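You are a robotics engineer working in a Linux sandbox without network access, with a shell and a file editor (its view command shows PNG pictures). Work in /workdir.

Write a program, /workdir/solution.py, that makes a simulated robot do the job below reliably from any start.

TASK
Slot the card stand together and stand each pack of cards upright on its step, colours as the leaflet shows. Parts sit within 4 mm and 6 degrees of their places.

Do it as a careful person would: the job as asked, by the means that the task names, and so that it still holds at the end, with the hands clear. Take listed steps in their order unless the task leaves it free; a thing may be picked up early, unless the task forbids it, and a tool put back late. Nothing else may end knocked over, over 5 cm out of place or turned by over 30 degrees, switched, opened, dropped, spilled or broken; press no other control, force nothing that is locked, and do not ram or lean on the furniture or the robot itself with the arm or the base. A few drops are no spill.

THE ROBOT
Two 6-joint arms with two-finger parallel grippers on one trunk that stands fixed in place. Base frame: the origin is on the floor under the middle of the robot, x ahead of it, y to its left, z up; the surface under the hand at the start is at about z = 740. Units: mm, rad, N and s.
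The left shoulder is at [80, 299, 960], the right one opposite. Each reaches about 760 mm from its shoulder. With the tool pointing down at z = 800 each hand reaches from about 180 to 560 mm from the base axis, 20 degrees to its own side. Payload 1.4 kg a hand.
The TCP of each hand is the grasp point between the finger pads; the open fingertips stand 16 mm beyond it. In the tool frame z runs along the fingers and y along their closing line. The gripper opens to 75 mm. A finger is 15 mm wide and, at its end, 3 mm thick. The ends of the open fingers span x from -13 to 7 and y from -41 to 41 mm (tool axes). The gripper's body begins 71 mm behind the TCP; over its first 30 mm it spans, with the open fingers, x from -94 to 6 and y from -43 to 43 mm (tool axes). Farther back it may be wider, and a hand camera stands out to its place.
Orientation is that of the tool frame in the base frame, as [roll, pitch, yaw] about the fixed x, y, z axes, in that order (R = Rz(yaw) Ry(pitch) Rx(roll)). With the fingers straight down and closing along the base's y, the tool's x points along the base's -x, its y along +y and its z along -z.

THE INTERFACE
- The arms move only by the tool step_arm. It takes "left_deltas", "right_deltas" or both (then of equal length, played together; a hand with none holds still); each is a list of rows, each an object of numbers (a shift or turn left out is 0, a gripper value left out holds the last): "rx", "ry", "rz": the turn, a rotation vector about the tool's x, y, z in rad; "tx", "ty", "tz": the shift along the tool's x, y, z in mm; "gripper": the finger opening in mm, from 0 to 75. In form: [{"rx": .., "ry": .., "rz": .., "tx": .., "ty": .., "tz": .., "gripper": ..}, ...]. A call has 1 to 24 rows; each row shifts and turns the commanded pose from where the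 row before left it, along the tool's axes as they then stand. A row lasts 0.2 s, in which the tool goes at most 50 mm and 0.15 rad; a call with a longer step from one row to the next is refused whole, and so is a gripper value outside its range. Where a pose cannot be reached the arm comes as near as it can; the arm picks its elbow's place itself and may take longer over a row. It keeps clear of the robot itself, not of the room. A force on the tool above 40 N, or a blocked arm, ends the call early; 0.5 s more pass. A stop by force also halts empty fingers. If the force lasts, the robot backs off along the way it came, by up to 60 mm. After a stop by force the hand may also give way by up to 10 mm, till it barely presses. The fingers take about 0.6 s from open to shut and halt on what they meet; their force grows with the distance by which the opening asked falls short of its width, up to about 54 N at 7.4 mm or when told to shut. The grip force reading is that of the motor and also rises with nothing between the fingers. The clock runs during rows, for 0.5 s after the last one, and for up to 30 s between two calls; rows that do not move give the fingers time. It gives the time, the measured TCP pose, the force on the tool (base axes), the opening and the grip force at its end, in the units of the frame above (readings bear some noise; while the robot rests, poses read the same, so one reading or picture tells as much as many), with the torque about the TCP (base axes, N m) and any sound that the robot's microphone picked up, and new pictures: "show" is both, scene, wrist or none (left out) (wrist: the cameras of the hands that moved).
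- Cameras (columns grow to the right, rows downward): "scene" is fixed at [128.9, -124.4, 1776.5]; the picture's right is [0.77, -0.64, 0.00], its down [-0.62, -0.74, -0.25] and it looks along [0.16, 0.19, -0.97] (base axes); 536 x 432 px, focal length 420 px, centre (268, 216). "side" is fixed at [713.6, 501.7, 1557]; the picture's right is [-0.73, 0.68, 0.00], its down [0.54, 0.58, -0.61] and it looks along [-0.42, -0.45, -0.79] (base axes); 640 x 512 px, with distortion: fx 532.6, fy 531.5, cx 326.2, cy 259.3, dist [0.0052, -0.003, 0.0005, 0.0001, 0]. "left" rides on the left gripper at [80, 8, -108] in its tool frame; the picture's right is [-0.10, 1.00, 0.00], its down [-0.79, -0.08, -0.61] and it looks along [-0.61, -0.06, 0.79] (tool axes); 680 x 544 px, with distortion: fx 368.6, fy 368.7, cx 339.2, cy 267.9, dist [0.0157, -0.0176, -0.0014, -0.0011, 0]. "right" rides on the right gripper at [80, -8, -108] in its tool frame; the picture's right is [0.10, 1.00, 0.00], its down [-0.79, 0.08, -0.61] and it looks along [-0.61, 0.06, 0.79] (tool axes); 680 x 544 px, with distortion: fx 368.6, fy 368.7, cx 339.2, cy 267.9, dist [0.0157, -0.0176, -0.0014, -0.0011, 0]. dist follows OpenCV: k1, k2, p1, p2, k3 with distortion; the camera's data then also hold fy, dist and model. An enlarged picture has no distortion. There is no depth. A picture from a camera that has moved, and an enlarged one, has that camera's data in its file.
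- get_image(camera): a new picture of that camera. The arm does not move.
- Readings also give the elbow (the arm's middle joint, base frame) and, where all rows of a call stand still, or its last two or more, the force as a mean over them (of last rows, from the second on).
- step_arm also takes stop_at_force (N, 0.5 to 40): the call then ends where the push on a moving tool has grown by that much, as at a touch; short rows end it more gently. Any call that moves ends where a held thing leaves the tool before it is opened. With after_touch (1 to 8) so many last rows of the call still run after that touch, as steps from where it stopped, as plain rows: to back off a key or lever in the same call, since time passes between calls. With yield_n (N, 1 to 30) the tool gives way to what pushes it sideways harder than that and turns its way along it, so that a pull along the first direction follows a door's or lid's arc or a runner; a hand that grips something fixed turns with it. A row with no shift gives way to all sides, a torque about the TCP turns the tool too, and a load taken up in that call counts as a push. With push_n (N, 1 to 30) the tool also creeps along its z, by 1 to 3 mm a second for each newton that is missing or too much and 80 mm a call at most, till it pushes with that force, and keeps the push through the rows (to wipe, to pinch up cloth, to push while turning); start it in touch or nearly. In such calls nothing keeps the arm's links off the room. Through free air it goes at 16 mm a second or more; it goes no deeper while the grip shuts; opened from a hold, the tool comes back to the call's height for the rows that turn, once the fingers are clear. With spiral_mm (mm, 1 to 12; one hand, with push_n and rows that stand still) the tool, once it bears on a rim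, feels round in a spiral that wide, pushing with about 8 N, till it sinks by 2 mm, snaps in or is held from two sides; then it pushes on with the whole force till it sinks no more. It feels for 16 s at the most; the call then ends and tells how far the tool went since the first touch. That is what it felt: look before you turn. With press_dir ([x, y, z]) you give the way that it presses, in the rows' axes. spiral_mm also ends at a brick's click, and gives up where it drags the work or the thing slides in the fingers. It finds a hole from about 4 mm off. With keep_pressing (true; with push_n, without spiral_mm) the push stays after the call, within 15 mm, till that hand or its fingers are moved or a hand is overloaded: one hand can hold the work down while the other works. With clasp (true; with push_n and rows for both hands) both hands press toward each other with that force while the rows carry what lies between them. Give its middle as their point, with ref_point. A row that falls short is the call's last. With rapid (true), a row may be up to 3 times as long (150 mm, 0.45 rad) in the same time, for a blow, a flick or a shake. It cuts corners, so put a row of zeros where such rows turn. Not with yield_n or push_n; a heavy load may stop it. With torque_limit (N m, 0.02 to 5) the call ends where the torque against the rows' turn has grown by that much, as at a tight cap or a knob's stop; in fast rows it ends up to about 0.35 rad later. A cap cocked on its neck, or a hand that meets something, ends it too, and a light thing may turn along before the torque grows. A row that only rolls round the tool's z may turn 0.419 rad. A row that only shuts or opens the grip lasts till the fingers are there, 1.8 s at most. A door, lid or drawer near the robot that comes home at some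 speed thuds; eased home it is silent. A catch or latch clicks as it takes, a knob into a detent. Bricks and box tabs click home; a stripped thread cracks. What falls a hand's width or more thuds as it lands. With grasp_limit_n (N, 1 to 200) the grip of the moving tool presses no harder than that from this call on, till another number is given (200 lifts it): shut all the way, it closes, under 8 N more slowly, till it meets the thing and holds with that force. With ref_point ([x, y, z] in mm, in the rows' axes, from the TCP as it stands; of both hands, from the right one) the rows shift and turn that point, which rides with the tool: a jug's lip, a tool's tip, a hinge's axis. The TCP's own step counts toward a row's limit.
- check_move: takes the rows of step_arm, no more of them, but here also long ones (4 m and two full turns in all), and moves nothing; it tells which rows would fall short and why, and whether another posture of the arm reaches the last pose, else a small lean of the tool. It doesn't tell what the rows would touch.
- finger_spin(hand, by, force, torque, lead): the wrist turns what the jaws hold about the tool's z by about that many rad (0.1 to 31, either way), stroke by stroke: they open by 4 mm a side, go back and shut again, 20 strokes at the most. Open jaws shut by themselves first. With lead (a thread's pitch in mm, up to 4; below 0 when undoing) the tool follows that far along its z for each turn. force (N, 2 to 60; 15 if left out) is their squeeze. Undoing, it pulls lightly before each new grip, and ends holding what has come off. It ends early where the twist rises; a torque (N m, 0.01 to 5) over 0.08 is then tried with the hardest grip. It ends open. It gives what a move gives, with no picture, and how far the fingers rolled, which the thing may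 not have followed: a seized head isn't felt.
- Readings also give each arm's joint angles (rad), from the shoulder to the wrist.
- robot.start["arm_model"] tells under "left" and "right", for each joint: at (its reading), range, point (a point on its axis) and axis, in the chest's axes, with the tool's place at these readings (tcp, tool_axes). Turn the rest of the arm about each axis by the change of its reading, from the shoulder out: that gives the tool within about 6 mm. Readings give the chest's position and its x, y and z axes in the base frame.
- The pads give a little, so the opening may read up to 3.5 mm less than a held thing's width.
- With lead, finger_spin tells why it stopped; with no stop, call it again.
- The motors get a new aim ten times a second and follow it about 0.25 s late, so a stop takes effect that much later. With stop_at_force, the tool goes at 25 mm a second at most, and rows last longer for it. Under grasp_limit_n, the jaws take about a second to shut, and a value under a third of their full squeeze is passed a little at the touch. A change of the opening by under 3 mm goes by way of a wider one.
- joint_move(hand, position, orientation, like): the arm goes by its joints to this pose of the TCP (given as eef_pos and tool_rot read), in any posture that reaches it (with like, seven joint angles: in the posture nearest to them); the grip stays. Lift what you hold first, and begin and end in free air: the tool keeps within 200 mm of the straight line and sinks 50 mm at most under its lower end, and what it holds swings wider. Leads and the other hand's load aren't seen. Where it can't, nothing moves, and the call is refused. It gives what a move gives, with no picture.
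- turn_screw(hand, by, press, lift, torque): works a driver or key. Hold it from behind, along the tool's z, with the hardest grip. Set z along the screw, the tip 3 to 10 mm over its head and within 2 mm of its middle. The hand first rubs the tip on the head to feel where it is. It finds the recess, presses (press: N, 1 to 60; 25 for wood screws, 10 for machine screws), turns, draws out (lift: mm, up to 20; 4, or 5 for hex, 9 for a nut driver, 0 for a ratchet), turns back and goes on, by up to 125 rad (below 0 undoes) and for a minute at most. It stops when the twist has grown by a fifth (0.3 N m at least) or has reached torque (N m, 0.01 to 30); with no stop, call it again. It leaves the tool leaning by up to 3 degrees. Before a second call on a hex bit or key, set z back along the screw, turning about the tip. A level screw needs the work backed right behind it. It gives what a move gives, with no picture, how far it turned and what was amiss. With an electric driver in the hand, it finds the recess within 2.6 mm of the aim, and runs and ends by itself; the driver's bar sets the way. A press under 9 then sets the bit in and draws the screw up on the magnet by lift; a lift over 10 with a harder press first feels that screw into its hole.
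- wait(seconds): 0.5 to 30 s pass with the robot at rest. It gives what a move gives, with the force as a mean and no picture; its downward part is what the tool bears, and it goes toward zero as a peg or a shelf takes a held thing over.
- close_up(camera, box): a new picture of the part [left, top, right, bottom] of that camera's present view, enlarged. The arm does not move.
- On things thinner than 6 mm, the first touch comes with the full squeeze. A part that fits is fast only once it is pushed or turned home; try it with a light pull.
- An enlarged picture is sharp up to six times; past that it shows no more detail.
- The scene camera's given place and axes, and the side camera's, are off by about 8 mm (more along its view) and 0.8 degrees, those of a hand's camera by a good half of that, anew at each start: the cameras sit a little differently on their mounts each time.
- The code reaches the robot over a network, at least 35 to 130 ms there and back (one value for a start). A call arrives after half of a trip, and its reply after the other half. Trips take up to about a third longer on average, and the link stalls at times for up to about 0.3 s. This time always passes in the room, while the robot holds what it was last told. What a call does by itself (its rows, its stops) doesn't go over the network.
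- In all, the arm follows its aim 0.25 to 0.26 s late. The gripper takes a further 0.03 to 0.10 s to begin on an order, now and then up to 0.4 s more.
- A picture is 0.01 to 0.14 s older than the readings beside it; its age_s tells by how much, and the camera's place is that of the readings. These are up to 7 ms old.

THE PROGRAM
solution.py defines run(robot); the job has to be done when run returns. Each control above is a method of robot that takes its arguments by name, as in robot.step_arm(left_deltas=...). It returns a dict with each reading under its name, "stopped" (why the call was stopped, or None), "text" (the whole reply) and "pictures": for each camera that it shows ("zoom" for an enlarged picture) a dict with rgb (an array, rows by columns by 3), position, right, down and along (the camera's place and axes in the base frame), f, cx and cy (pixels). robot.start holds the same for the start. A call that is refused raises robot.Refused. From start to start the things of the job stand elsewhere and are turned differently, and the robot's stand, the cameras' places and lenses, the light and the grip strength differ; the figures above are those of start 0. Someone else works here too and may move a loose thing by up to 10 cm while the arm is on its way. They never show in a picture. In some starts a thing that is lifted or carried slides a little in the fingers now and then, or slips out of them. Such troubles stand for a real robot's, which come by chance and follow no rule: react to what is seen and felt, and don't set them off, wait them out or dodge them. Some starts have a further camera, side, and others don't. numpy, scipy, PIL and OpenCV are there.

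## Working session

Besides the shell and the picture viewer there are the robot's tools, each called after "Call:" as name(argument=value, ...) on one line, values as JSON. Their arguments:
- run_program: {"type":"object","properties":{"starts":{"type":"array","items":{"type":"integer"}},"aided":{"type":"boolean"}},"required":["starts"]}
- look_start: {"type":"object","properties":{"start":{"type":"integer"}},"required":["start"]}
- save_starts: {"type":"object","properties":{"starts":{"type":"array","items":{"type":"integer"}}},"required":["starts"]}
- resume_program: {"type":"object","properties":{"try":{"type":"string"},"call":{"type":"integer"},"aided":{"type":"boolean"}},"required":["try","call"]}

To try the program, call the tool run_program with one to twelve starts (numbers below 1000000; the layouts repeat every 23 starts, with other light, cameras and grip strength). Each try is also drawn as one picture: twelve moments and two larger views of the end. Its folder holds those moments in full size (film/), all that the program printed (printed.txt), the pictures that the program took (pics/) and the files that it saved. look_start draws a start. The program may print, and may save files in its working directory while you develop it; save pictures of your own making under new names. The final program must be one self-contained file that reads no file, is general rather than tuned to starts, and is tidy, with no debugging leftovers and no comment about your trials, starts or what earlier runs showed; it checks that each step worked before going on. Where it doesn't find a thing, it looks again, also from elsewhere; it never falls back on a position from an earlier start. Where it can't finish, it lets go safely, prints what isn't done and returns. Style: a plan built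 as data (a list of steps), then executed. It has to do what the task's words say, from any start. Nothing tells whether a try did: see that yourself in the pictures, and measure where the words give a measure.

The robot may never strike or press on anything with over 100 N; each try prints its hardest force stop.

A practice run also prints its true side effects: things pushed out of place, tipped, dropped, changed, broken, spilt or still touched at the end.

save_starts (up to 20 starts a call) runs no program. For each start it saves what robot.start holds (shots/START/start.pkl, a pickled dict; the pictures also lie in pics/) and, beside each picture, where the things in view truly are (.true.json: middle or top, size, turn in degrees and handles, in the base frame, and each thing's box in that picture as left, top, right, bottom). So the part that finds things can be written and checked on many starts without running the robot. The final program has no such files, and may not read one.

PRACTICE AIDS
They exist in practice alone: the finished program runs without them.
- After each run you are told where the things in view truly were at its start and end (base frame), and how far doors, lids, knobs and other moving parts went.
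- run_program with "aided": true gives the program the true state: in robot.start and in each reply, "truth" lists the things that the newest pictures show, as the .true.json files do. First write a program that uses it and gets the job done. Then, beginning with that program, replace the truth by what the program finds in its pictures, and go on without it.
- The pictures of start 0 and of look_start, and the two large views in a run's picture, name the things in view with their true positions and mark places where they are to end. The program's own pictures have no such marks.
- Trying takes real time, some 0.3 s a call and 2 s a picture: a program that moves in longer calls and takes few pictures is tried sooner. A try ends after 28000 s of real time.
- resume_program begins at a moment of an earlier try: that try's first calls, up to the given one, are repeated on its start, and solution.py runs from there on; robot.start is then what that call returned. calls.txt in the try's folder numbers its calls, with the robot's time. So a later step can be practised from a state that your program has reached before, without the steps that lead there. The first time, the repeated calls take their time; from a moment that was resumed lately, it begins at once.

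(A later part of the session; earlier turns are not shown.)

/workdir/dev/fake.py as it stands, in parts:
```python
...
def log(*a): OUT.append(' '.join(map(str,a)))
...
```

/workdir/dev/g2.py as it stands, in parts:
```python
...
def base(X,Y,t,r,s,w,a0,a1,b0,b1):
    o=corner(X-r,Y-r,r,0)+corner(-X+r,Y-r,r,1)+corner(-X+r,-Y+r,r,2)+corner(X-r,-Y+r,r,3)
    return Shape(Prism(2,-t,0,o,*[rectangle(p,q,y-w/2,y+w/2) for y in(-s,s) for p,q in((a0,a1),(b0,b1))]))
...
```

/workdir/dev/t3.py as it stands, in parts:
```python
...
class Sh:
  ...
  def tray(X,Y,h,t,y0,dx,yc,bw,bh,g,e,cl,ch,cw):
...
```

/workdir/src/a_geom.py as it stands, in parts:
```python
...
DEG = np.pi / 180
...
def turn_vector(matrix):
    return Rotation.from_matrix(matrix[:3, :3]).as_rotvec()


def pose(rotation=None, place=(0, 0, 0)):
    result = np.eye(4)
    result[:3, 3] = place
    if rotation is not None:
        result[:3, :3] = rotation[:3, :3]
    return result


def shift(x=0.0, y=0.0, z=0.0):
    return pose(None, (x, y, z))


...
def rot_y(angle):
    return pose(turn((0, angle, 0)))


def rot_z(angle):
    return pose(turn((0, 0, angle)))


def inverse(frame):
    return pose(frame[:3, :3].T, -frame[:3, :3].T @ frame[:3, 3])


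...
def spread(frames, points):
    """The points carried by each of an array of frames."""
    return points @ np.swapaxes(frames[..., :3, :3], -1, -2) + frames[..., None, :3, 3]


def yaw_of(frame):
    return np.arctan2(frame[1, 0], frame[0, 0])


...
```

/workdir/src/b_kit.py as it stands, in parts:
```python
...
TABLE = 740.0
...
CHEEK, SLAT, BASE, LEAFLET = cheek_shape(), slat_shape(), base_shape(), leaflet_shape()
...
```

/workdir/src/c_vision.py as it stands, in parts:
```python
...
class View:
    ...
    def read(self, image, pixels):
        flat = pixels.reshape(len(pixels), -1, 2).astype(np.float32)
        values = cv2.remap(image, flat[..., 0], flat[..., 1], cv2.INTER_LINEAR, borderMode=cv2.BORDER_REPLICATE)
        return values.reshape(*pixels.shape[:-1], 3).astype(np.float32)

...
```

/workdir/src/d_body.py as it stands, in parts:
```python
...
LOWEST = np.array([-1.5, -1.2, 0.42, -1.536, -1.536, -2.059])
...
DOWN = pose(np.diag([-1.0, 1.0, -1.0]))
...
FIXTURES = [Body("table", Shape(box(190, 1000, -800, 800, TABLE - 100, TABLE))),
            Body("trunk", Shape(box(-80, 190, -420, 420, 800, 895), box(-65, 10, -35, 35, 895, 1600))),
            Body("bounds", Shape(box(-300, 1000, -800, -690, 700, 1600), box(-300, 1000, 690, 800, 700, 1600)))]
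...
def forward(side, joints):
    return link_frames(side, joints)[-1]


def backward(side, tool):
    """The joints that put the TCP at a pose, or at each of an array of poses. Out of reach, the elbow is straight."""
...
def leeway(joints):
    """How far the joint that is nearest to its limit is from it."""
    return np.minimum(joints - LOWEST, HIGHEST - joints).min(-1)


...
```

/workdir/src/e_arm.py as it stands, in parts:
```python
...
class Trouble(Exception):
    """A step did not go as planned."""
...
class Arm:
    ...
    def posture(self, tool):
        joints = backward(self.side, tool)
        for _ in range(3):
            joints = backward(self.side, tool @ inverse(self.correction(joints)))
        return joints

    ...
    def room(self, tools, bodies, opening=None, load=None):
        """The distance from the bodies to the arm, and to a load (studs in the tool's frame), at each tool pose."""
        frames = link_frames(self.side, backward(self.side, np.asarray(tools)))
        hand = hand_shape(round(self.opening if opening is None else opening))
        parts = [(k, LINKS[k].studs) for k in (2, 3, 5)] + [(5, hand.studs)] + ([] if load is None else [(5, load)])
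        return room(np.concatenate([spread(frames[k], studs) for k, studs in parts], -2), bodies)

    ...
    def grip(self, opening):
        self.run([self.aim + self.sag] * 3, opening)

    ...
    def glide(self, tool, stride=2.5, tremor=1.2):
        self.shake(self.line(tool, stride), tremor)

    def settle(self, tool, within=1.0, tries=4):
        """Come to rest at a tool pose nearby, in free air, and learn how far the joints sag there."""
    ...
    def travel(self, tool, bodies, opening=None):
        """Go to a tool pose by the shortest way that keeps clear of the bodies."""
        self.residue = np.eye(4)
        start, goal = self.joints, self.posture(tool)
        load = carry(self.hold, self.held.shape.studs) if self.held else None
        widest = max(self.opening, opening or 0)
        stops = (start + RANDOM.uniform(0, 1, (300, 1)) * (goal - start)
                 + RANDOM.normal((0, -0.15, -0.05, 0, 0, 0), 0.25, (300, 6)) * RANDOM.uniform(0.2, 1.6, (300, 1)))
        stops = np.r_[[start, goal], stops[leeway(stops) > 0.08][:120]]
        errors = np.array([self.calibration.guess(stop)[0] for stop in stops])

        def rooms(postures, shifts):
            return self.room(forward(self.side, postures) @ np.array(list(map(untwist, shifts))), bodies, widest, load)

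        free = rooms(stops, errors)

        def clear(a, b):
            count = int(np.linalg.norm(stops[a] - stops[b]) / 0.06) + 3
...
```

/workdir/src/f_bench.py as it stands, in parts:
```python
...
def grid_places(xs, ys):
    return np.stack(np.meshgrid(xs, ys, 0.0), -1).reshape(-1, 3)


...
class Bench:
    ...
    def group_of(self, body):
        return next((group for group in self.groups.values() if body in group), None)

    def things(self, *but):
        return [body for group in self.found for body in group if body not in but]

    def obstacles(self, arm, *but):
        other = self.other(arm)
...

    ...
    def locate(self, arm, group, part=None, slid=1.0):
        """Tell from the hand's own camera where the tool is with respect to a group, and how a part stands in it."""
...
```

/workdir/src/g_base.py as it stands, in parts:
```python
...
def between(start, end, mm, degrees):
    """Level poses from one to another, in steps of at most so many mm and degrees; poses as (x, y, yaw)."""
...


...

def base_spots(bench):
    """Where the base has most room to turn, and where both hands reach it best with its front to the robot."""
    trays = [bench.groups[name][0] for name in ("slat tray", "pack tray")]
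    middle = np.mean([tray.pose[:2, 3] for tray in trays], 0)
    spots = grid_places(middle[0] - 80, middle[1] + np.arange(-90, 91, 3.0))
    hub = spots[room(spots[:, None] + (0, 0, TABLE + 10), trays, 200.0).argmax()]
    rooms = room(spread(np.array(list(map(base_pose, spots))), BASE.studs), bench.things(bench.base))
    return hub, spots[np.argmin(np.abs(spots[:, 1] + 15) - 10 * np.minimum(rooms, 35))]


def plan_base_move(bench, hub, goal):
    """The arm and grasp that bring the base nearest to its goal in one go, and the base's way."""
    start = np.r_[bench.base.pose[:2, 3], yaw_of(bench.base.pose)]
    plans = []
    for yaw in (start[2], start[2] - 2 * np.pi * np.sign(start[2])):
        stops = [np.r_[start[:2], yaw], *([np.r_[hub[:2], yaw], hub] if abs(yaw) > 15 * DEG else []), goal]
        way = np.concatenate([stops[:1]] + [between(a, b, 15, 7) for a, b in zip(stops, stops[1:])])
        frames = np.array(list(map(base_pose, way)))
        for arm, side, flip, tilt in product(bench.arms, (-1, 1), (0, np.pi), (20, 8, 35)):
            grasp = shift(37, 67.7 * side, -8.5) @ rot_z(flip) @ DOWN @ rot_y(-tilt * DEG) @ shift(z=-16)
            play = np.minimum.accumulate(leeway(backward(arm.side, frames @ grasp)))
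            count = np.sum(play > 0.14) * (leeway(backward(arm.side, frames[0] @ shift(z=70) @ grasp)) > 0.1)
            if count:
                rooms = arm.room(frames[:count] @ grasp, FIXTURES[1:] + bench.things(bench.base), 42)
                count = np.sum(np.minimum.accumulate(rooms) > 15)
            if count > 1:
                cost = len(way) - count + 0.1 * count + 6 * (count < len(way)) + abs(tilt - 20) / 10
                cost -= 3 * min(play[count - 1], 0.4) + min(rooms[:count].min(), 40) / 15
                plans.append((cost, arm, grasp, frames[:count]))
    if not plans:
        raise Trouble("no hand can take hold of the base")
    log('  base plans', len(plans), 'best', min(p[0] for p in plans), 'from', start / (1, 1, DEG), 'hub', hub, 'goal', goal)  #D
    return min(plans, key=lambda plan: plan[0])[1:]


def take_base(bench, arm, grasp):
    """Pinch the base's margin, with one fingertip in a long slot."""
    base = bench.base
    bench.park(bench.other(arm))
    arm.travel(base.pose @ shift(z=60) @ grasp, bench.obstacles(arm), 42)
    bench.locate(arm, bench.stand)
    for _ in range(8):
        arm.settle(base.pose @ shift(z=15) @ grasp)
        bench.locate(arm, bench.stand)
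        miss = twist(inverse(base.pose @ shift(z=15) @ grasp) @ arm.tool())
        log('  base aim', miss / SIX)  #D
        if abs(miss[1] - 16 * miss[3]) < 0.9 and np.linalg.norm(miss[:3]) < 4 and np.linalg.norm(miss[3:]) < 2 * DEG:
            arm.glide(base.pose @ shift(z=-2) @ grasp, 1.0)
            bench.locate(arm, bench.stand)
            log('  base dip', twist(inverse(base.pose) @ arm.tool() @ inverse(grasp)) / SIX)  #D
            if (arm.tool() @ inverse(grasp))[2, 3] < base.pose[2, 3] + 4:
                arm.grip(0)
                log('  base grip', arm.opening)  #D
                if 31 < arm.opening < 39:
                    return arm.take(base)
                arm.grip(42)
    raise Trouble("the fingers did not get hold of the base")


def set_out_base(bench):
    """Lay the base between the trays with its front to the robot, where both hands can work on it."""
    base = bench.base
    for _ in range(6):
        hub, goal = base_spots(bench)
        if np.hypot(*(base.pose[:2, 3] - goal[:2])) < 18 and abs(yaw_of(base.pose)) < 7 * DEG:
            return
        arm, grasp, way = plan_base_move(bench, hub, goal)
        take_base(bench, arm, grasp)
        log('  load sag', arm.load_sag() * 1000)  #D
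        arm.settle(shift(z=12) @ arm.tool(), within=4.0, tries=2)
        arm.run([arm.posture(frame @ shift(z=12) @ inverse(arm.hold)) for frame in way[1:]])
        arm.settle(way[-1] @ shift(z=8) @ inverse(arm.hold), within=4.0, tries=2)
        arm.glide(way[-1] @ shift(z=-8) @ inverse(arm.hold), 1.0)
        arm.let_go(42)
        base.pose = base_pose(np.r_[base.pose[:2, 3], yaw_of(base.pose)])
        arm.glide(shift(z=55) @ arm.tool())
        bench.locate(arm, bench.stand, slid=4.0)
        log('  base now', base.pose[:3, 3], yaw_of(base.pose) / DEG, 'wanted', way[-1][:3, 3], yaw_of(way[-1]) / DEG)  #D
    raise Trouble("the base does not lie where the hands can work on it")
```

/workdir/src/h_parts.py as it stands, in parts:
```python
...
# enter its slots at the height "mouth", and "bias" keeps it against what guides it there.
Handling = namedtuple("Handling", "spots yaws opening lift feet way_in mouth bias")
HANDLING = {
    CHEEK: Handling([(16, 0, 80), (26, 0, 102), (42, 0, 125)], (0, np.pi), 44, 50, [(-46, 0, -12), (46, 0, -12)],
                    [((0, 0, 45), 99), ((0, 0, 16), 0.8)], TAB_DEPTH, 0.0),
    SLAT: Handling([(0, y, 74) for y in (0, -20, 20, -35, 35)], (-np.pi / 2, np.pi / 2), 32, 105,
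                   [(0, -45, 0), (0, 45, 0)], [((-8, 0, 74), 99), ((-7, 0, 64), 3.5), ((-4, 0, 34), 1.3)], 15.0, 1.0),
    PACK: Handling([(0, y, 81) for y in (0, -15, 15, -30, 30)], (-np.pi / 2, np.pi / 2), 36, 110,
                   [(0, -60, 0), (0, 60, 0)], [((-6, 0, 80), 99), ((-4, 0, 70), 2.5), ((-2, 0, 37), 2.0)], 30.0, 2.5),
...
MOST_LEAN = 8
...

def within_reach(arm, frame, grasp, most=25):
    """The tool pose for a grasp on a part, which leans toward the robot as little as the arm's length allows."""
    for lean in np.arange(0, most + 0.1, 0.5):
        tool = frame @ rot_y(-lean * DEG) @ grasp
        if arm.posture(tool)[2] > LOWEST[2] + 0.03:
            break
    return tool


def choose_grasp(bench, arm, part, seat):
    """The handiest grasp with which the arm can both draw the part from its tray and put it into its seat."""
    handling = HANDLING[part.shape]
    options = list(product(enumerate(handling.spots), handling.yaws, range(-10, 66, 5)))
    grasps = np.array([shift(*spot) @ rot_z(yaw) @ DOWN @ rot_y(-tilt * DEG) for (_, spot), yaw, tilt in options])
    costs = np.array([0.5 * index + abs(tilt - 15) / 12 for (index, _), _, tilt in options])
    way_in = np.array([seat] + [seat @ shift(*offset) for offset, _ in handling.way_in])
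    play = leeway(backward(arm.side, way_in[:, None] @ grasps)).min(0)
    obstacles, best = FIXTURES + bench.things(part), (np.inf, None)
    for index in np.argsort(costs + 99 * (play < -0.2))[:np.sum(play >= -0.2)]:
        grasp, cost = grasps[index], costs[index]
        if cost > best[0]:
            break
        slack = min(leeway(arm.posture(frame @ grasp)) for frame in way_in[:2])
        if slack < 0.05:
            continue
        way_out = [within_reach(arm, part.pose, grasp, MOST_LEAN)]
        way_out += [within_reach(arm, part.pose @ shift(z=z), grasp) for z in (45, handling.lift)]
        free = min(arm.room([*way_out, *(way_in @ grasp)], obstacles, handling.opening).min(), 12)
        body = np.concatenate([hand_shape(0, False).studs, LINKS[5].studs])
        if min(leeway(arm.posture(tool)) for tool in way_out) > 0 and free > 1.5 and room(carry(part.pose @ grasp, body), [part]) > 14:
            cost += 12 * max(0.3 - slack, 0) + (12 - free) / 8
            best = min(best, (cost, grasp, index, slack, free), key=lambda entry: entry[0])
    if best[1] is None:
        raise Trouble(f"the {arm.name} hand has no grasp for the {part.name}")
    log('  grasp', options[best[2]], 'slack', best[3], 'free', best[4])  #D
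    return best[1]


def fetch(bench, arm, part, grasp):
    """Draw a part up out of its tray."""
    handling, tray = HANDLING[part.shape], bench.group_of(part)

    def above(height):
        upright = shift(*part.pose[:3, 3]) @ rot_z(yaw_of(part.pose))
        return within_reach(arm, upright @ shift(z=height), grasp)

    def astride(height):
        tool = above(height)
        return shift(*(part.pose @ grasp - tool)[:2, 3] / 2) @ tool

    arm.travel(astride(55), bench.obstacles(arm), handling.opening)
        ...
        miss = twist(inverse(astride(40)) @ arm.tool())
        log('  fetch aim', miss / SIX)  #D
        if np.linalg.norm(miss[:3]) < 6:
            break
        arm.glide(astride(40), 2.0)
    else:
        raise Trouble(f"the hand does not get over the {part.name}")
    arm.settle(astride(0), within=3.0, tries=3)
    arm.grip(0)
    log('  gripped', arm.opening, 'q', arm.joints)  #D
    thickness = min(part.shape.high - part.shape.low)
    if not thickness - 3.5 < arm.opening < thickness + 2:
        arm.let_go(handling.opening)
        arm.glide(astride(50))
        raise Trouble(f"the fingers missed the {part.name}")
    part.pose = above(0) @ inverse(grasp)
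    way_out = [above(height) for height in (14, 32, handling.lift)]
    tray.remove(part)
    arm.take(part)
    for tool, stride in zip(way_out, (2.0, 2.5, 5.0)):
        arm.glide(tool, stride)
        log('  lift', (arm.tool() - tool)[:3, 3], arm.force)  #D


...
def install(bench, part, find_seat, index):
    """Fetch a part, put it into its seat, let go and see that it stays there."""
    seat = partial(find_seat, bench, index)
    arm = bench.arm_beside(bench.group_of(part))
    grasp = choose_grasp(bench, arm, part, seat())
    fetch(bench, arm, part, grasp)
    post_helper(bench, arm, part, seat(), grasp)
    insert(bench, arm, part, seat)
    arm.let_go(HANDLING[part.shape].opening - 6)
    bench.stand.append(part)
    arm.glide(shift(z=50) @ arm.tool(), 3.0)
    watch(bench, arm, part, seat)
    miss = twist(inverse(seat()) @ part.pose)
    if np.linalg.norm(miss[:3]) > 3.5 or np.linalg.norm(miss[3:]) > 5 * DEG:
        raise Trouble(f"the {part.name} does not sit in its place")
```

```bash
cd /workdir; python3 - <<'EOF'
def sub(f,*pairs):
    s=open(f).read()
    for a,b in zip(pairs[::2],pairs[1::2]):
        assert s.count(a)==1,(s.count(a),a); s=s.replace(a,b)
    open(f,'w').write(s)
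import inspect
open('/workdir/dev/sub.py','w').write('''def sub(f,*pairs):
    f='/workdir/'+f; s=open(f).read()
    for a,b in zip(pairs[::2],pairs[1::2]):
        assert s.count(a)==1,(s.count(a),a); s=s.replace(a,b)
    open(f,'w').write(s)
def cut(f,a,b,new):
    f='/workdir/'+f; s=open(f).read(); i=s.index(a); j=s.index(b,i) if b else len(s)
    open(f,'w').write(s[:i]+new+s[j:])
''')
exec(open('/workdir/dev/sub.py').read())
cut('src/g_base.py','def base_spots','def take_base','''def base_spots(bench):
    """Places where the base has room to turn, and the one where both hands reach it best."""
    trays = [bench.groups[name][0] for name in ("slat tray", "pack tray")]
    middle = np.mean([tray.pose[:2, 3] for tray in trays], 0)
    rows = [grid_places(x, middle[1] + np.arange(-90, 91, 3.0)) for x in (max(middle[0] - 80, 360), middle[0])]
    hubs = [row[room(row[:, None] + (0, 0, TABLE + 10), trays, 200.0).argmax()] for row in rows]
    rooms = room(spread(np.array(list(map(base_pose, rows[0]))), BASE.studs), bench.things(bench.base))
    return hubs, rows[0][np.argmin(np.abs(rows[0][:, 1] + 15) - 10 * np.minimum(rooms, 35))]


def plan_base_move(bench, hubs, goal):
    """The arm and grasp that bring the base nearest to its goal in one go, and the base's way."""
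    start = np.r_[bench.base.pose[:2, 3], yaw_of(bench.base.pose)]
    holds = [(37, 20, 0), (37, 5, 1), (37, 35, 1), (-46, 12, 6)]
    options = []
    for hub, yaw in product(hubs, (start[2], start[2] - 2 * np.pi * np.sign(start[2]))):
        stops = [np.r_[start[:2], yaw], *([np.r_[hub[:2], yaw], hub] if abs(yaw) > 15 * DEG else []), goal]
        way = np.concatenate([stops[:1]] + [between(a, b, 15, 7) for a, b in zip(stops, stops[1:])])
        frames = np.array(list(map(base_pose, way)))
        left = np.hypot(*(way - goal)[:, :2].T) / 15 + np.abs(way[:, 2]) / (7 * DEG)
        left += 8 * (left > 0.5) + 0.1 * np.arange(len(way))
        for arm, side, flip, (x, tilt, cost) in product(bench.arms, (-1, 1), (0, np.pi), holds):
            grasp = shift(x, 67.7 * side, -8.5) @ rot_z(flip) @ DOWN @ rot_y(-tilt * DEG) @ shift(z=-16)
            slack = np.minimum.accumulate(leeway(backward(arm.side, np.r_[[frames[0] @ shift(z=70)], frames] @ grasp)))[1:]
            costs = (left + cost + 6 * np.maximum(0.4 - slack, 0))[slack > 0.14]
            if len(costs) > 2:
                options.append((costs, arm, grasp, frames))
    best = (np.inf,)
    for costs, arm, grasp, frames in sorted(options, key=lambda option: option[0].min()):
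        if costs.min() < best[0]:
            rooms = arm.room(frames[:len(costs)] @ grasp, FIXTURES[1:] + bench.things(bench.base), 42)
            rooms = np.minimum.accumulate(rooms)
            costs = (costs + np.maximum(40 - rooms, 0) / 6)[rooms > 15]
            if len(costs) > 2 and costs[-1] < best[0]:
                best = (costs[-1], arm, grasp, frames[:len(costs)])
    if len(best) == 1:
        raise Trouble("no hand can take hold of the base")
    log('  base plan', best[0], best[2][:3, 3], 'from', start / (1, 1, DEG), 'goal', goal)  #D
    return best[1:]


''')
sub('src/g_base.py','hub, goal = base_spots','hubs, goal = base_spots','plan_base_move(bench, hub, goal)','plan_base_move(bench, hubs, goal)')
sub('src/h_parts.py','"spots yaws opening lift','"spots yaws away opening lift','(0, np.pi), 44, 50,','(0, np.pi), (-50, 0, 55), 44, 50,','np.pi / 2), 32, 105','np.pi / 2), (0, 0, 50), 32, 105','np.pi / 2), 36, 110','np.pi / 2), (0, 0, 50), 40, 110',
'''def within_reach(arm, frame, grasp, most=25):
    """The tool pose for a grasp on a part, which leans toward the robot as little as the arm's length allows."""
    for lean in np.arange(0, most + 0.1, 0.5):
        tool = frame @ rot_y(-lean * DEG) @ grasp
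        if arm.posture(tool)[2] > LOWEST[2] + 0.03:
            break
    return tool
''','''def within_reach(arm, frame, grasp, pivot=0.0, most=25):
    """The tool pose for a grasp, leaned toward the robot about a height on the part as far as the arm is too short."""
    for lean in np.arange(0, most + 0.1, 0.5):
        tool = frame @ shift(z=pivot) @ rot_y(-lean * DEG) @ shift(z=-pivot) @ grasp
        if arm.posture(tool)[2] > LOWEST[2] + 0.03:
            break
    return tool


def way_at_tray(arm, part, grasp):
    """Tool poses clear of a part and just over it, then holding it: in its holder and on the way out."""
    handling, upright = HANDLING[part.shape], shift(*part.pose[:3, 3]) @ rot_z(yaw_of(part.pose))
    poses = [within_reach(arm, part.pose @ shift(*np.multiply(handling.away, share)), grasp, grasp[2, 3] - 16)
             for share in (1.0, 0.6)]
    poses.append(within_reach(arm, upright, grasp, most=MOST_LEAN))
    return poses + [within_reach(arm, upright @ shift(z=height), grasp) for height in (14, 32, handling.lift)]
''',
'''        way_out = [within_reach(arm, part.pose, grasp, MOST_LEAN)]
        way_out += [within_reach(arm, part.pose @ shift(z=z), grasp) for z in (45, handling.lift)]
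''','''        way_out = way_at_tray(arm, part, grasp)
        leans = [np.linalg.norm(turn_vector(inverse(part.pose @ grasp) @ tool)) / DEG for tool in way_out]
''','(12 - free) / 8\n','(12 - free) / 8 + 0.4 * leans[2] + 0.1 * max(leans)\n')
cut('src/h_parts.py','    def above(height):','    arm.grip(0)','''    arm.travel(way_at_tray(arm, part, grasp)[0], bench.obstacles(arm), handling.opening)
    bench.locate(arm, tray, part)
    arm.settle(way_at_tray(arm, part, grasp)[1], within=4.0, tries=2)
    bench.locate(arm, tray, part)
    clear, _, astride, *way_out = way_at_tray(arm, part, grasp)
    arm.settle(astride, within=3.0, tries=2)
''')
sub('src/h_parts.py','bench.group_of(part)\n\n    arm.travel','bench.group_of(part)\n    arm.travel','arm.glide(astride(50))','arm.glide(clear)','''    part.pose = above(0) @ inverse(grasp)
    way_out = [above(height) for height in (14, 32, handling.lift)]
''','''    part.pose = astride @ inverse(grasp)
''','arm.glide(shift(z=50) @ arm.tool(), 3.0)','arm.glide(part.pose @ shift(*HANDLING[part.shape].away) @ inverse(arm.hold), 3.0)','opening - 6)','opening - 8)')
sub('src/e_arm.py','''        stops = np.r_[[start, goal], stops[leeway(stops) > 0.08][:120]]
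''','''        ends = forward(self.side, [start, goal])
        backed = [backward(self.side, shift(z=up) @ ends @ shift(z=-back)) for up, back in product((0, 35, 70), (0, 45))]
        stops = np.concatenate([*backed[1:], stops])
        stops = np.r_[[start, goal], stops[leeway(stops) > 0.08][:120]]
''')
EOF
OMP_NUM_THREADS=1 python3 dev/fake.py 2>&1 | cut -c1-220
```

```text
  FAIL slot in slat 2 from the front the left hand has no grasp for the slat ['    ~~~~~~~~~^^^^^^^^^^^^^^^^^', '  File "/workdir/src/h_parts.py", line 175, in install', '    grasp = choose_grasp(bench, arm, part, seat()
0 4s rows 1148 basemoves 2 0/15 0/15 0/15 free 12 12 12 maxchecks 53
  FAIL slot in slat 4 from the front the left hand has no grasp for the slat ['    ~~~~~~~~~^^^^^^^^^^^^^^^^^', '  File "/workdir/src/h_parts.py", line 175, in install', '    grasp = choose_grasp(bench, arm, part, seat()
1 7s rows 1632 basemoves 2 0/15 0/15 0/15 0/55 0/55 free 12 12 12 1 1 maxchecks 119
  FAIL slot in slat 6 from the front the left hand has no grasp for the slat ['    ~~~~~~~~~^^^^^^^^^^^^^^^^^', '  File "/workdir/src/h_parts.py", line 175, in install', '    grasp = choose_grasp(bench, arm, part, seat()
2 10s rows 2108 basemoves 2 0/15 0/15 0/15 0/55 0/55 0/55 1/55 free 12 12 12 1 1 1 1 maxchecks 125
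  FAIL stand its pack on step 2 the right hand has no grasp for the pack ['    ~~~~~~~~~^^^^^^^^^^^^^^^^^', '  File "/workdir/src/h_parts.py", line 175, in install', '    grasp = choose_grasp(bench, arm, part, seat())']
3 16s rows 2419 basemoves 1 0/15 0/15 0/15 0/55 0/55 0/55 0/55 1/55 0/10 free 12 12 12 1 1 1 1 1 2 maxchecks 106
  FAIL stand its pack on step 2 the right hand has no grasp for the pack ['    ~~~~~~~~~^^^^^^^^^^^^^^^^^', '  File "/workdir/src/h_parts.py", line 175, in install', '    grasp = choose_grasp(bench, arm, part, seat())']
4 13s rows 2406 basemoves 1 0/15 0/15 0/15 0/55 0/55 0/55 0/55 0/55 0/10 free 12 12 12 1 1 1 1 1 1 maxchecks 110
  FAIL slot in slat 1 from the front the left hand has no grasp for the slat ['    ~~~~~~~~~^^^^^^^^^^^^^^^^^', '  File "/workdir/src/h_parts.py", line 175, in install', '    grasp = choose_grasp(bench, arm, part, seat()
5 3s rows 666 basemoves 1 0/15 0/15 free 12 12 maxchecks 72
  FAIL slot in slat 2 from the front the left hand has no grasp for the slat ['    ~~~~~~~~~^^^^^^^^^^^^^^^^^', '  File "/workdir/src/h_parts.py", line 175, in install', '    grasp = choose_grasp(bench, arm, part, seat()
6 3s rows 916 basemoves 1 0/15 0/15 0/15 free 12 12 12 maxchecks 76
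  FAIL stand its pack on step 2 the right hand has no grasp for the pack ['    ~~~~~~~~~^^^^^^^^^^^^^^^^^', '  File "/workdir/src/h_parts.py", line 175, in install', '    grasp = choose_grasp(bench, arm, part, seat())']
7 11s rows 2417 basemoves 1 0/15 0/15 0/15 0/55 0/55 0/55 0/55 0/55 0/10 free 12 12 12 1 1 1 1 1 1 maxchecks 178
  FAIL slot in slat 4 from the front the left hand has no grasp for the slat ['    ~~~~~~~~~^^^^^^^^^^^^^^^^^', '  File "/workdir/src/h_parts.py", line 175, in install', '    grasp = choose_grasp(bench, arm, part, seat()
8 6s rows 1432 basemoves 1 0/15 0/15 0/15 0/55 0/55 free 12 12 12 1 1 maxchecks 95
  FAIL slot in slat 5 from the front the left hand has no grasp for the slat ['    ~~~~~~~~~^^^^^^^^^^^^^^^^^', '  File "/workdir/src/h_parts.py", line 175, in install', '    grasp = choose_grasp(bench, arm, part, seat()
9 7s rows 1658 basemoves 1 0/15 0/15 0/15 0/55 0/55 1/55 free 12 12 12 1 1 1 maxchecks 82
  FAIL stand its pack on step 2 the right hand has no grasp for the pack ['    ~~~~~~~~~^^^^^^^^^^^^^^^^^', '  File "/workdir/src/h_parts.py", line 175, in install', '    grasp = choose_grasp(bench, arm, part, seat())']
10 15s rows 2621 basemoves 2 0/15 0/15 0/15 0/55 0/55 0/55 0/55 0/55 0/10 free 12 12 12 1 1 1 1 1 1 maxchecks 79
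  FAIL stand its pack on step 2 the right hand has no grasp for the pack ['    ~~~~~~~~~^^^^^^^^^^^^^^^^^', '  File "/workdir/src/h_parts.py", line 175, in install', '    grasp = choose_grasp(bench, arm, part, seat())']
11 11s rows 2400 basemoves 1 0/15 0/15 0/15 1/55 0/55 0/55 0/55 1/55 0/10 free 12 12 12 1 1 1 1 1 2 maxchecks 113
  FAIL slot in slat 6 from the front the left hand has no grasp for the slat ['    ~~~~~~~~~^^^^^^^^^^^^^^^^^', '  File "/workdir/src/h_parts.py", line 175, in install', '    grasp = choose_grasp(bench, arm, part, seat()
12 8s rows 1892 basemoves 1 0/15 0/15 0/15 0/55 0/55 0/55 0/55 free 12 12 12 1 1 1 1 maxchecks 80
  FAIL stand its pack on step 2 the right hand has no grasp for the pack ['    ~~~~~~~~~^^^^^^^^^^^^^^^^^', '  File "/workdir/src/h_parts.py", line 175, in install', '    grasp = choose_grasp(bench, arm, part, seat())']
13 15s rows 2405 basemoves 1 0/15 0/15 0/15 0/55 0/55 0/55 0/55 0/55 0/10 free 12 12 12 1 1 1 1 1 1 maxchecks 135
  FAIL slot in slat 6 from the front the left hand has no grasp for the slat ['    ~~~~~~~~~^^^^^^^^^^^^^^^^^', '  File "/workdir/src/h_parts.py", line 175, in install', '    grasp = choose_grasp(bench, arm, part, seat()
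14 9s rows 1907 basemoves 1 0/15 0/15 0/15 0/55 0/55 0/55 1/55 free 12 12 12 1 1 1 1 maxchecks 124
  FAIL stand its pack on step 2 the right hand has no grasp for the pack ['    ~~~~~~~~~^^^^^^^^^^^^^^^^^', '  File "/workdir/src/h_parts.py", line 175, in install', '    grasp = choose_grasp(bench, arm, part, seat())']
15 14s rows 2420 basemoves 1 0/15 0/15 0/15 0/55 0/55 0/55 0/55 0/55 0/10 free 12 12 12 1 1 1 1 1 1 maxchecks 91
  FAIL slot in slat 2 from the front the left hand has no grasp for the slat ['    ~~~~~~~~~^^^^^^^^^^^^^^^^^', '  File "/workdir/src/h_parts.py", line 175, in install', '    grasp = choose_grasp(bench, arm, part, seat()
16 4s rows 1113 basemoves 2 0/15 0/15 0/15 free 12 12 12 maxchecks 69
  FAIL slot in slat 5 from the front the left hand has no grasp for the slat ['    ~~~~~~~~~^^^^^^^^^^^^^^^^^', '  File "/workdir/src/h_parts.py", line 175, in install', '    grasp = choose_grasp(bench, arm, part, seat()
17 8s rows 1671 basemoves 1 0/15 0/15 0/15 0/55 0/55 1/55 free 12 12 12 1 1 1 maxchecks 118
  FAIL stand its pack on step 2 the right hand has no grasp for the pack ['    ~~~~~~~~~^^^^^^^^^^^^^^^^^', '  File "/workdir/src/h_parts.py", line 175, in install', '    grasp = choose_grasp(bench, arm, part, seat())']
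18 10s rows 2658 basemoves 2 0/15 0/15 0/15 0/55 0/55 0/55 0/55 0/55 0/10 free 12 12 12 1 1 1 1 1 2 maxchecks 76
  FAIL slot in slat 4 from the front the left hand has no grasp for the slat ['    ~~~~~~~~~^^^^^^^^^^^^^^^^^', '  File "/workdir/src/h_parts.py", line 175, in install', '    grasp = choose_grasp(bench, arm, part, seat()
19 6s rows 1425 basemoves 1 0/15 0/15 0/15 0/55 0/55 free 12 12 12 1 1 maxchecks 88
  FAIL stand its pack on step 2 the right hand has no grasp for the pack ['    ~~~~~~~~~^^^^^^^^^^^^^^^^^', '  File "/workdir/src/h_parts.py", line 175, in install', '    grasp = choose_grasp(bench, arm, part, seat())']
20 11s rows 2639 basemoves 2 0/15 0/15 0/15 0/55 0/55 0/55 0/55 1/55 0/10 free 12 12 12 1 1 1 1 1 2 maxchecks 122
  FAIL slot in slat 2 from the front the left hand has no grasp for the slat ['    ~~~~~~~~~^^^^^^^^^^^^^^^^^', '  File "/workdir/src/h_parts.py", line 175, in install', '    grasp = choose_grasp(bench, arm, part, seat()
21 4s rows 1146 basemoves 2 0/15 0/15 0/15 free 12 12 12 maxchecks 66
  FAIL slot in slat 6 from the front the left hand has no grasp for the slat ['    ~~~~~~~~~^^^^^^^^^^^^^^^^^', '  File "/workdir/src/h_parts.py", line 175, in install', '    grasp = choose_grasp(bench, arm, part, seat()
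22 9s rows 1938 basemoves 1 0/15 0/15 0/15 0/55 0/55 0/55 1/55 free 12 12 12 1 1 1 1 maxchecks 91
```

```bash
cd /workdir && wc -l src/*.py dev/*.py && cat src/a_geom.py src/b_kit.py
```

```text
   203 src/a_geom.py
    87 src/b_kit.py
   282 src/c_vision.py
    90 src/d_body.py
   259 src/e_arm.py
   160 src/f_bench.py
    99 src/g_base.py
   185 src/h_parts.py
    44 src/i_plan.py
    15 dev/build.py
    27 dev/dbg.py
    19 dev/draw.py
    18 dev/f1.py
    10 dev/f1b.py
    17 dev/f2.py
    33 dev/fake.py
    18 dev/g1.py
    73 dev/g2.py
     5 dev/g3.py
    23 dev/g4.py
    51 dev/g5.py
    19 dev/k.py
    23 dev/lib.py
    13 dev/ls.py
    14 dev/mont.py
    11 dev/ov.py
     8 dev/sub.py
    17 dev/t1.py
    17 dev/t2.py
    45 dev/t3.py
    16 dev/t4.py
    19 dev/t5.py
     6 dev/truth.py
    15 dev/x1.py
    25 dev/x2.py
    49 dev/x3.py
    23 dev/x4.py
    24 dev/x5.py
   133 dev/x_base.py
    11 dev/y1.py
  2206 total
from collections import namedtuple
from functools import lru_cache, partial
from itertools import product

import cv2
import numpy as np
from scipy.optimize import linear_sum_assignment
from scipy.sparse.csgraph import dijkstra
from scipy.spatial.transform import Rotation

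DEG = np.pi / 180
RANDOM = np.random.default_rng(0)


# ---------------------------------------------------------------- poses

def turn(vector):
    return cv2.Rodrigues(np.asarray(vector, float))[0]


def turn_vector(matrix):
    return Rotation.from_matrix(matrix[:3, :3]).as_rotvec()


def pose(rotation=None, place=(0, 0, 0)):
    result = np.eye(4)
    result[:3, 3] = place
    if rotation is not None:
        result[:3, :3] = rotation[:3, :3]
    return result


def shift(x=0.0, y=0.0, z=0.0):
    return pose(None, (x, y, z))


def rot_x(angle):
    return pose(turn((angle, 0, 0)))


def rot_y(angle):
    return pose(turn((0, angle, 0)))


def rot_z(angle):
    return pose(turn((0, 0, angle)))


def inverse(frame):
    return pose(frame[:3, :3].T, -frame[:3, :3].T @ frame[:3, 3])


def carry(frame, points):
    return np.asarray(points, float) @ frame[:3, :3].T + frame[:3, 3]


def spread(frames, points):
    """The points carried by each of an array of frames."""
    return points @ np.swapaxes(frames[..., :3, :3], -1, -2) + frames[..., None, :3, 3]


def yaw_of(frame):
    return np.arctan2(frame[1, 0], frame[0, 0])


def wrap(angle):
    return (angle + np.pi) % (2 * np.pi) - np.pi


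def unit(vectors):
    return vectors / np.maximum(np.linalg.norm(vectors, axis=-1, keepdims=True), 1e-9)


def twist(frame):
    """Shift and turn of a pose as six numbers."""
    return np.r_[frame[:3, 3], turn_vector(frame)]


def untwist(six):
    return pose(turn(six[3:]), six[:3])


# ---------------------------------------------------------------- solids

class Prism:
    """An outline, with holes, drawn out along one axis. The outline uses the other two axes in their order."""

    def __init__(self, axis, low, high, outline, *holes):
        self.axis, self.flat = axis, [k for k in range(3) if k != axis]
        self.loops = [np.array(loop, float) for loop in (outline, *holes)]
        self.low = self.lift(self.loops[0].min(0)[None], low)[0]
        self.high = self.lift(self.loops[0].max(0)[None], high)[0]
        self.cell = max(0.2, np.ptp(self.loops[0], axis=0).max() / 700)
        cells = [np.round((loop - self.low[self.flat]) / self.cell * 16).astype(np.int32) for loop in self.loops]
        mask = np.zeros(cells[0].max(0)[::-1] // 16 + 2, np.uint8)
        cv2.fillPoly(mask, cells, 1, shift=4)
        self.solid = cv2.erode(mask, np.ones((3, 3), np.uint8)).astype(bool)
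        self.gaps = (cv2.distanceTransform(1 - mask, cv2.DIST_L2, 3) * self.cell).astype(np.float16)

    def lift(self, points, level):
        result = np.full((len(points), 3), float(level))
        result[:, self.flat] = points
        return result

    def cells(self, points):
        cell = np.round((points - self.low)[..., self.flat] / self.cell).astype(int)
        return cell[..., 1], cell[..., 0]

    def edges(self):
        """Start, end and the two face normals of every sharp edge."""
        found = []
        ends = (self.low[self.axis], self.high[self.axis])
        for index, loop in enumerate(self.loops):
            after = np.roll(loop, -1, 0)
            sense = np.sign(np.sum(loop[:, 0] * after[:, 1] - loop[:, 1] * after[:, 0])) * (-1 if index else 1)
            side = self.lift(unit(after - loop)[:, ::-1] * (sense, -sense), 0)
            for level, way in zip(ends, (-1, 1)):
                found.append(np.stack([self.lift(loop, level), self.lift(after, level),
                                       self.lift(loop * 0, way), side], 1))
            before = np.roll(side, 1, 0)
            sharp = np.sum(side * before, 1) < 0.75
            found.append(np.stack([self.lift(loop, ends[0]), self.lift(loop, ends[1]), before, side], 1)[sharp])
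        return np.concatenate(found)

    def hides(self, eye, points):
        """Which of the points' lines of sight pass through the prism."""
        ray = eye - points
        ray[np.abs(ray) < 1e-9] = 1e-9
        first, second = (self.low + 0.05 - points) / ray, (self.high - 0.05 - points) / ray
        enter = np.maximum(np.minimum(first, second).max(1), 0)
        leave = np.minimum(np.maximum(first, second).min(1), 1)
        hidden = leave > enter
        if hidden.any():
            share = enter[hidden, None] + (leave - enter)[hidden, None] * np.linspace(0, 1, 9)
            spots = points[hidden, None] + share[..., None] * ray[hidden, None]
            hidden[hidden] = self.solid[self.cells(spots)].any(1)
        return hidden

    def distance(self, points):
        nearest = np.clip(points, self.low, self.high)
        return np.hypot(np.linalg.norm(points - nearest, axis=-1), self.gaps[self.cells(nearest)])


def rectangle(u0, u1, v0, v1):
    return [(u0, v0), (u1, v0), (u1, v1), (u0, v1)]


def box(x0, x1, y0, y1, z0, z1):
    return Prism(2, z0, z1, rectangle(x0, x1, y0, y1))


def corner(u, v, radius, quarter):
    """A rounded corner about (u, v); quarter 0 faces +u +v and the others follow anticlockwise."""
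    angles = (quarter + np.linspace(0, 1, 5)) * np.pi / 2
    return list(zip(u + radius * np.cos(angles), v + radius * np.sin(angles)))


class Shape:
    """A rigid thing made of prisms. Its edges are sought in pictures; its studs stand for it in tests for room."""

    def __init__(self, *prisms, edges=None):
        self.prisms = prisms
        outline = np.concatenate([prism.edges() for prism in prisms])
        self.edges = outline if edges is None else edges
        self.low = np.min([prism.low for prism in prisms], 0)
        self.high = np.max([prism.high for prism in prisms], 0)
        studs = np.concatenate([np.linspace(a, b, int(np.linalg.norm(b - a) / 18) + 2) for a, b in outline[:, :2]])
        self.studs = studs[np.unique(np.floor(studs / 8), axis=0, return_index=True)[1]]


class Body:
    """A shape at a pose."""

    def __init__(self, name, shape, frame=None):
        self.name, self.shape = name, shape
        self.pose = np.eye(4) if frame is None else frame

    def middle(self):
        return self.pose @ shift(*(self.shape.low + self.shape.high) / 2)

    def studs(self):
        return carry(self.pose, self.shape.studs)

    def hides(self, eye, points):
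        back = inverse(self.pose)
        eye, points = carry(back, eye), carry(back, points)
        return np.any([prism.hides(eye, points) for prism in self.shape.prisms], 0)


def room(points, bodies, most=60.0):
    """The least distance from each set of points to the bodies, up to a limit."""
    flat = points.reshape(-1, 3)
    least = np.full(len(flat), most)
    squares = np.einsum("ij,ij->i", flat, flat)
    for body in bodies:
        middle, radius = body.middle()[:3, 3], np.linalg.norm(body.shape.high - body.shape.low) / 2 + most
        near = np.flatnonzero(squares - 2 * flat @ middle < radius ** 2 - middle @ middle)
        local = carry(inverse(body.pose), flat[near])
        keep = np.all((local > body.shape.low - most) & (local < body.shape.high + most), 1)
        near, local = near[keep], local[keep]
        for prism in body.shape.prisms if len(near) else ():
            least[near] = np.minimum(least[near], prism.distance(local))
    return least.reshape(points.shape[:-1]).min(-1)


# ---------------------------------------------------------------- the kit
# In every part's frame x runs from the stand's front to its back, y to the left and z up.

TABLE = 740.0
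BASE_TOP = 18.5
STEP_RUN, STEP_RISE = 21.0, 26.0
FIRST_NOTCH = (-52.5, 15.0)
NOTCH_HALF, NOTCH_DEPTH, CHAMFER = 3.3, 14.0, 1.5
CHEEK_APART = 45.0
TABS, TAB_DEPTH = ((-56.0, -36.0), (18.0, 56.0)), 12.0


def notch(step):
    """The middle of the floor of a cheek's notch."""
    return np.array([FIRST_NOTCH[0] + step * STEP_RUN, 0.0, FIRST_NOTCH[1] + step * STEP_RISE])


def cheek_shape():
    outline = [(-66, 0), (-66, FIRST_NOTCH[1] + NOTCH_DEPTH)]
    for x, _, z in map(notch, range(6)):
        front, back, low, high = x - NOTCH_HALF, x + NOTCH_HALF, z + NOTCH_DEPTH, min(z + NOTCH_DEPTH + STEP_RISE, 169)
        outline += [(front - CHAMFER, low), (front, low - CHAMFER), (front, z), (back, z),
                    (back, high - CHAMFER), (back + CHAMFER, high)]
    outline += [(66, 169), (66, 0)]
    for front, back in TABS[::-1]:
        outline += [(back, 0), (back, CHAMFER - TAB_DEPTH), (back - CHAMFER, -TAB_DEPTH),
                    (front + CHAMFER, -TAB_DEPTH), (front, CHAMFER - TAB_DEPTH), (front, 0)]
    return Shape(Prism(1, -3, 3, outline))


def slat_shape():
    outline = corner(70, 79, 5, 0) + corner(-70, 79, 5, 1) + corner(-70, 5, 5, 2)
    for y in (-CHEEK_APART, CHEEK_APART):
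        right, left = y - NOTCH_HALF, y + NOTCH_HALF
        outline += [(right - CHAMFER, 0), (right, CHAMFER), (right, NOTCH_DEPTH), (left, NOTCH_DEPTH),
                    (left, CHAMFER), (left + CHAMFER, 0)]
    return Shape(Prism(0, -3, 3, outline + corner(70, 5, 5, 3)))


def base_shape():
    outline = corner(72, 77, 8, 0) + corner(-72, 77, 8, 1) + corner(-72, -77, 8, 2) + corner(72, -77, 8, 3)
    slots = [rectangle(front - 0.3, back + 0.3, y - NOTCH_HALF, y + NOTCH_HALF)
             for y in (-CHEEK_APART, CHEEK_APART) for front, back in TABS]
    return Shape(Prism(2, -BASE_TOP, 0, outline, *slots))


def leaflet_shape():
    """A sheet ruled into eight panels; it stands on its lower edge, with its face toward -x."""
    sheet = box(0, 1, -209, 209, 0, 297)
    rules = [((0, y, 4), (0, y, 266)) for y in range(-200, 201, 100)] + [((0, -200, z), (0, 200, z)) for z in (135, 266)]
    for frame in (rectangle(-209, 209, 0, 297), rectangle(-195, -105, 17, 102)):
        rules += [((0, *frame[k - 1]), (0, *frame[k])) for k in range(4)]
    return Shape(sheet, edges=np.array([(*ends, (-1, 0, 0), (-1, 0, 0)) for ends in rules], float))


CHEEK, SLAT, BASE, LEAFLET = cheek_shape(), slat_shape(), base_shape(), leaflet_shape()
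PACK = Shape(box(-6, 6, -64, 64, 0, 90))
WEIGHTS = {BASE: 3.0, CHEEK: 0.5, SLAT: 0.45, PACK: 0.8}
LEAFLET_LEAN = 28.5 * DEG
LEAFLET_STRIPES = [[(0, y, 37 + 11.3 * step) for y in range(-175, -124, 5)] for step in range(5)]


def filled_tray(name, shape, count, pitch, row, block_top, cheek_row):
    """A tray, its cheek and its row of parts from the front to the back, as they come."""
    floor, places = 8, (np.arange(count) - (count - 1) / 2) * pitch
    rim = Prism(2, 0, 13.5, rectangle(-130, 130, -115, 115), rectangle(-127.2, 127.2, -112.2, 112.2))
    faces = (places[:, None] + np.array([-1, 1]) * (shape.high[0] + 1)).ravel()
    blocks = [box(*span, row - 30, row + 30, floor, block_top)
              for span in np.r_[faces[0] - 8, faces, faces[-1] + 8].reshape(-1, 2)]
    bars = [box(-60, 60, cheek_row + y, cheek_row + y + 8, floor, 31) for y in (-12, 4)]
    tray = Shape(rim, *blocks, *bars, box(-128, 128, -113, 113, 0, floor - 0.1), edges=Shape(rim, *blocks, *bars).edges)
    return [Body(name + " tray", tray), Body("cheek", CHEEK, shift(0, cheek_row, floor + TAB_DEPTH)),
            *[Body(name, shape, shift(x, row, floor)) for x in places]]


def kit():
    """The loose things on the table, each as a list: first what stands on the table, then what that carries."""
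    groups = {"slat tray": filled_tray("slat", SLAT, 6, 40, -30.2, 24, 88),
              "pack tray": filled_tray("pack", PACK, 5, 49, 36.2, 27.5, -80),
              "stand": [Body("base", BASE, shift(z=BASE_TOP))],
              "leaflet": [Body("leaflet", LEAFLET, rot_y(LEAFLET_LEAN))]}
    for group in groups.values():
        for body in group:
            body.pose = shift(z=TABLE) @ body.pose
    return groups
```

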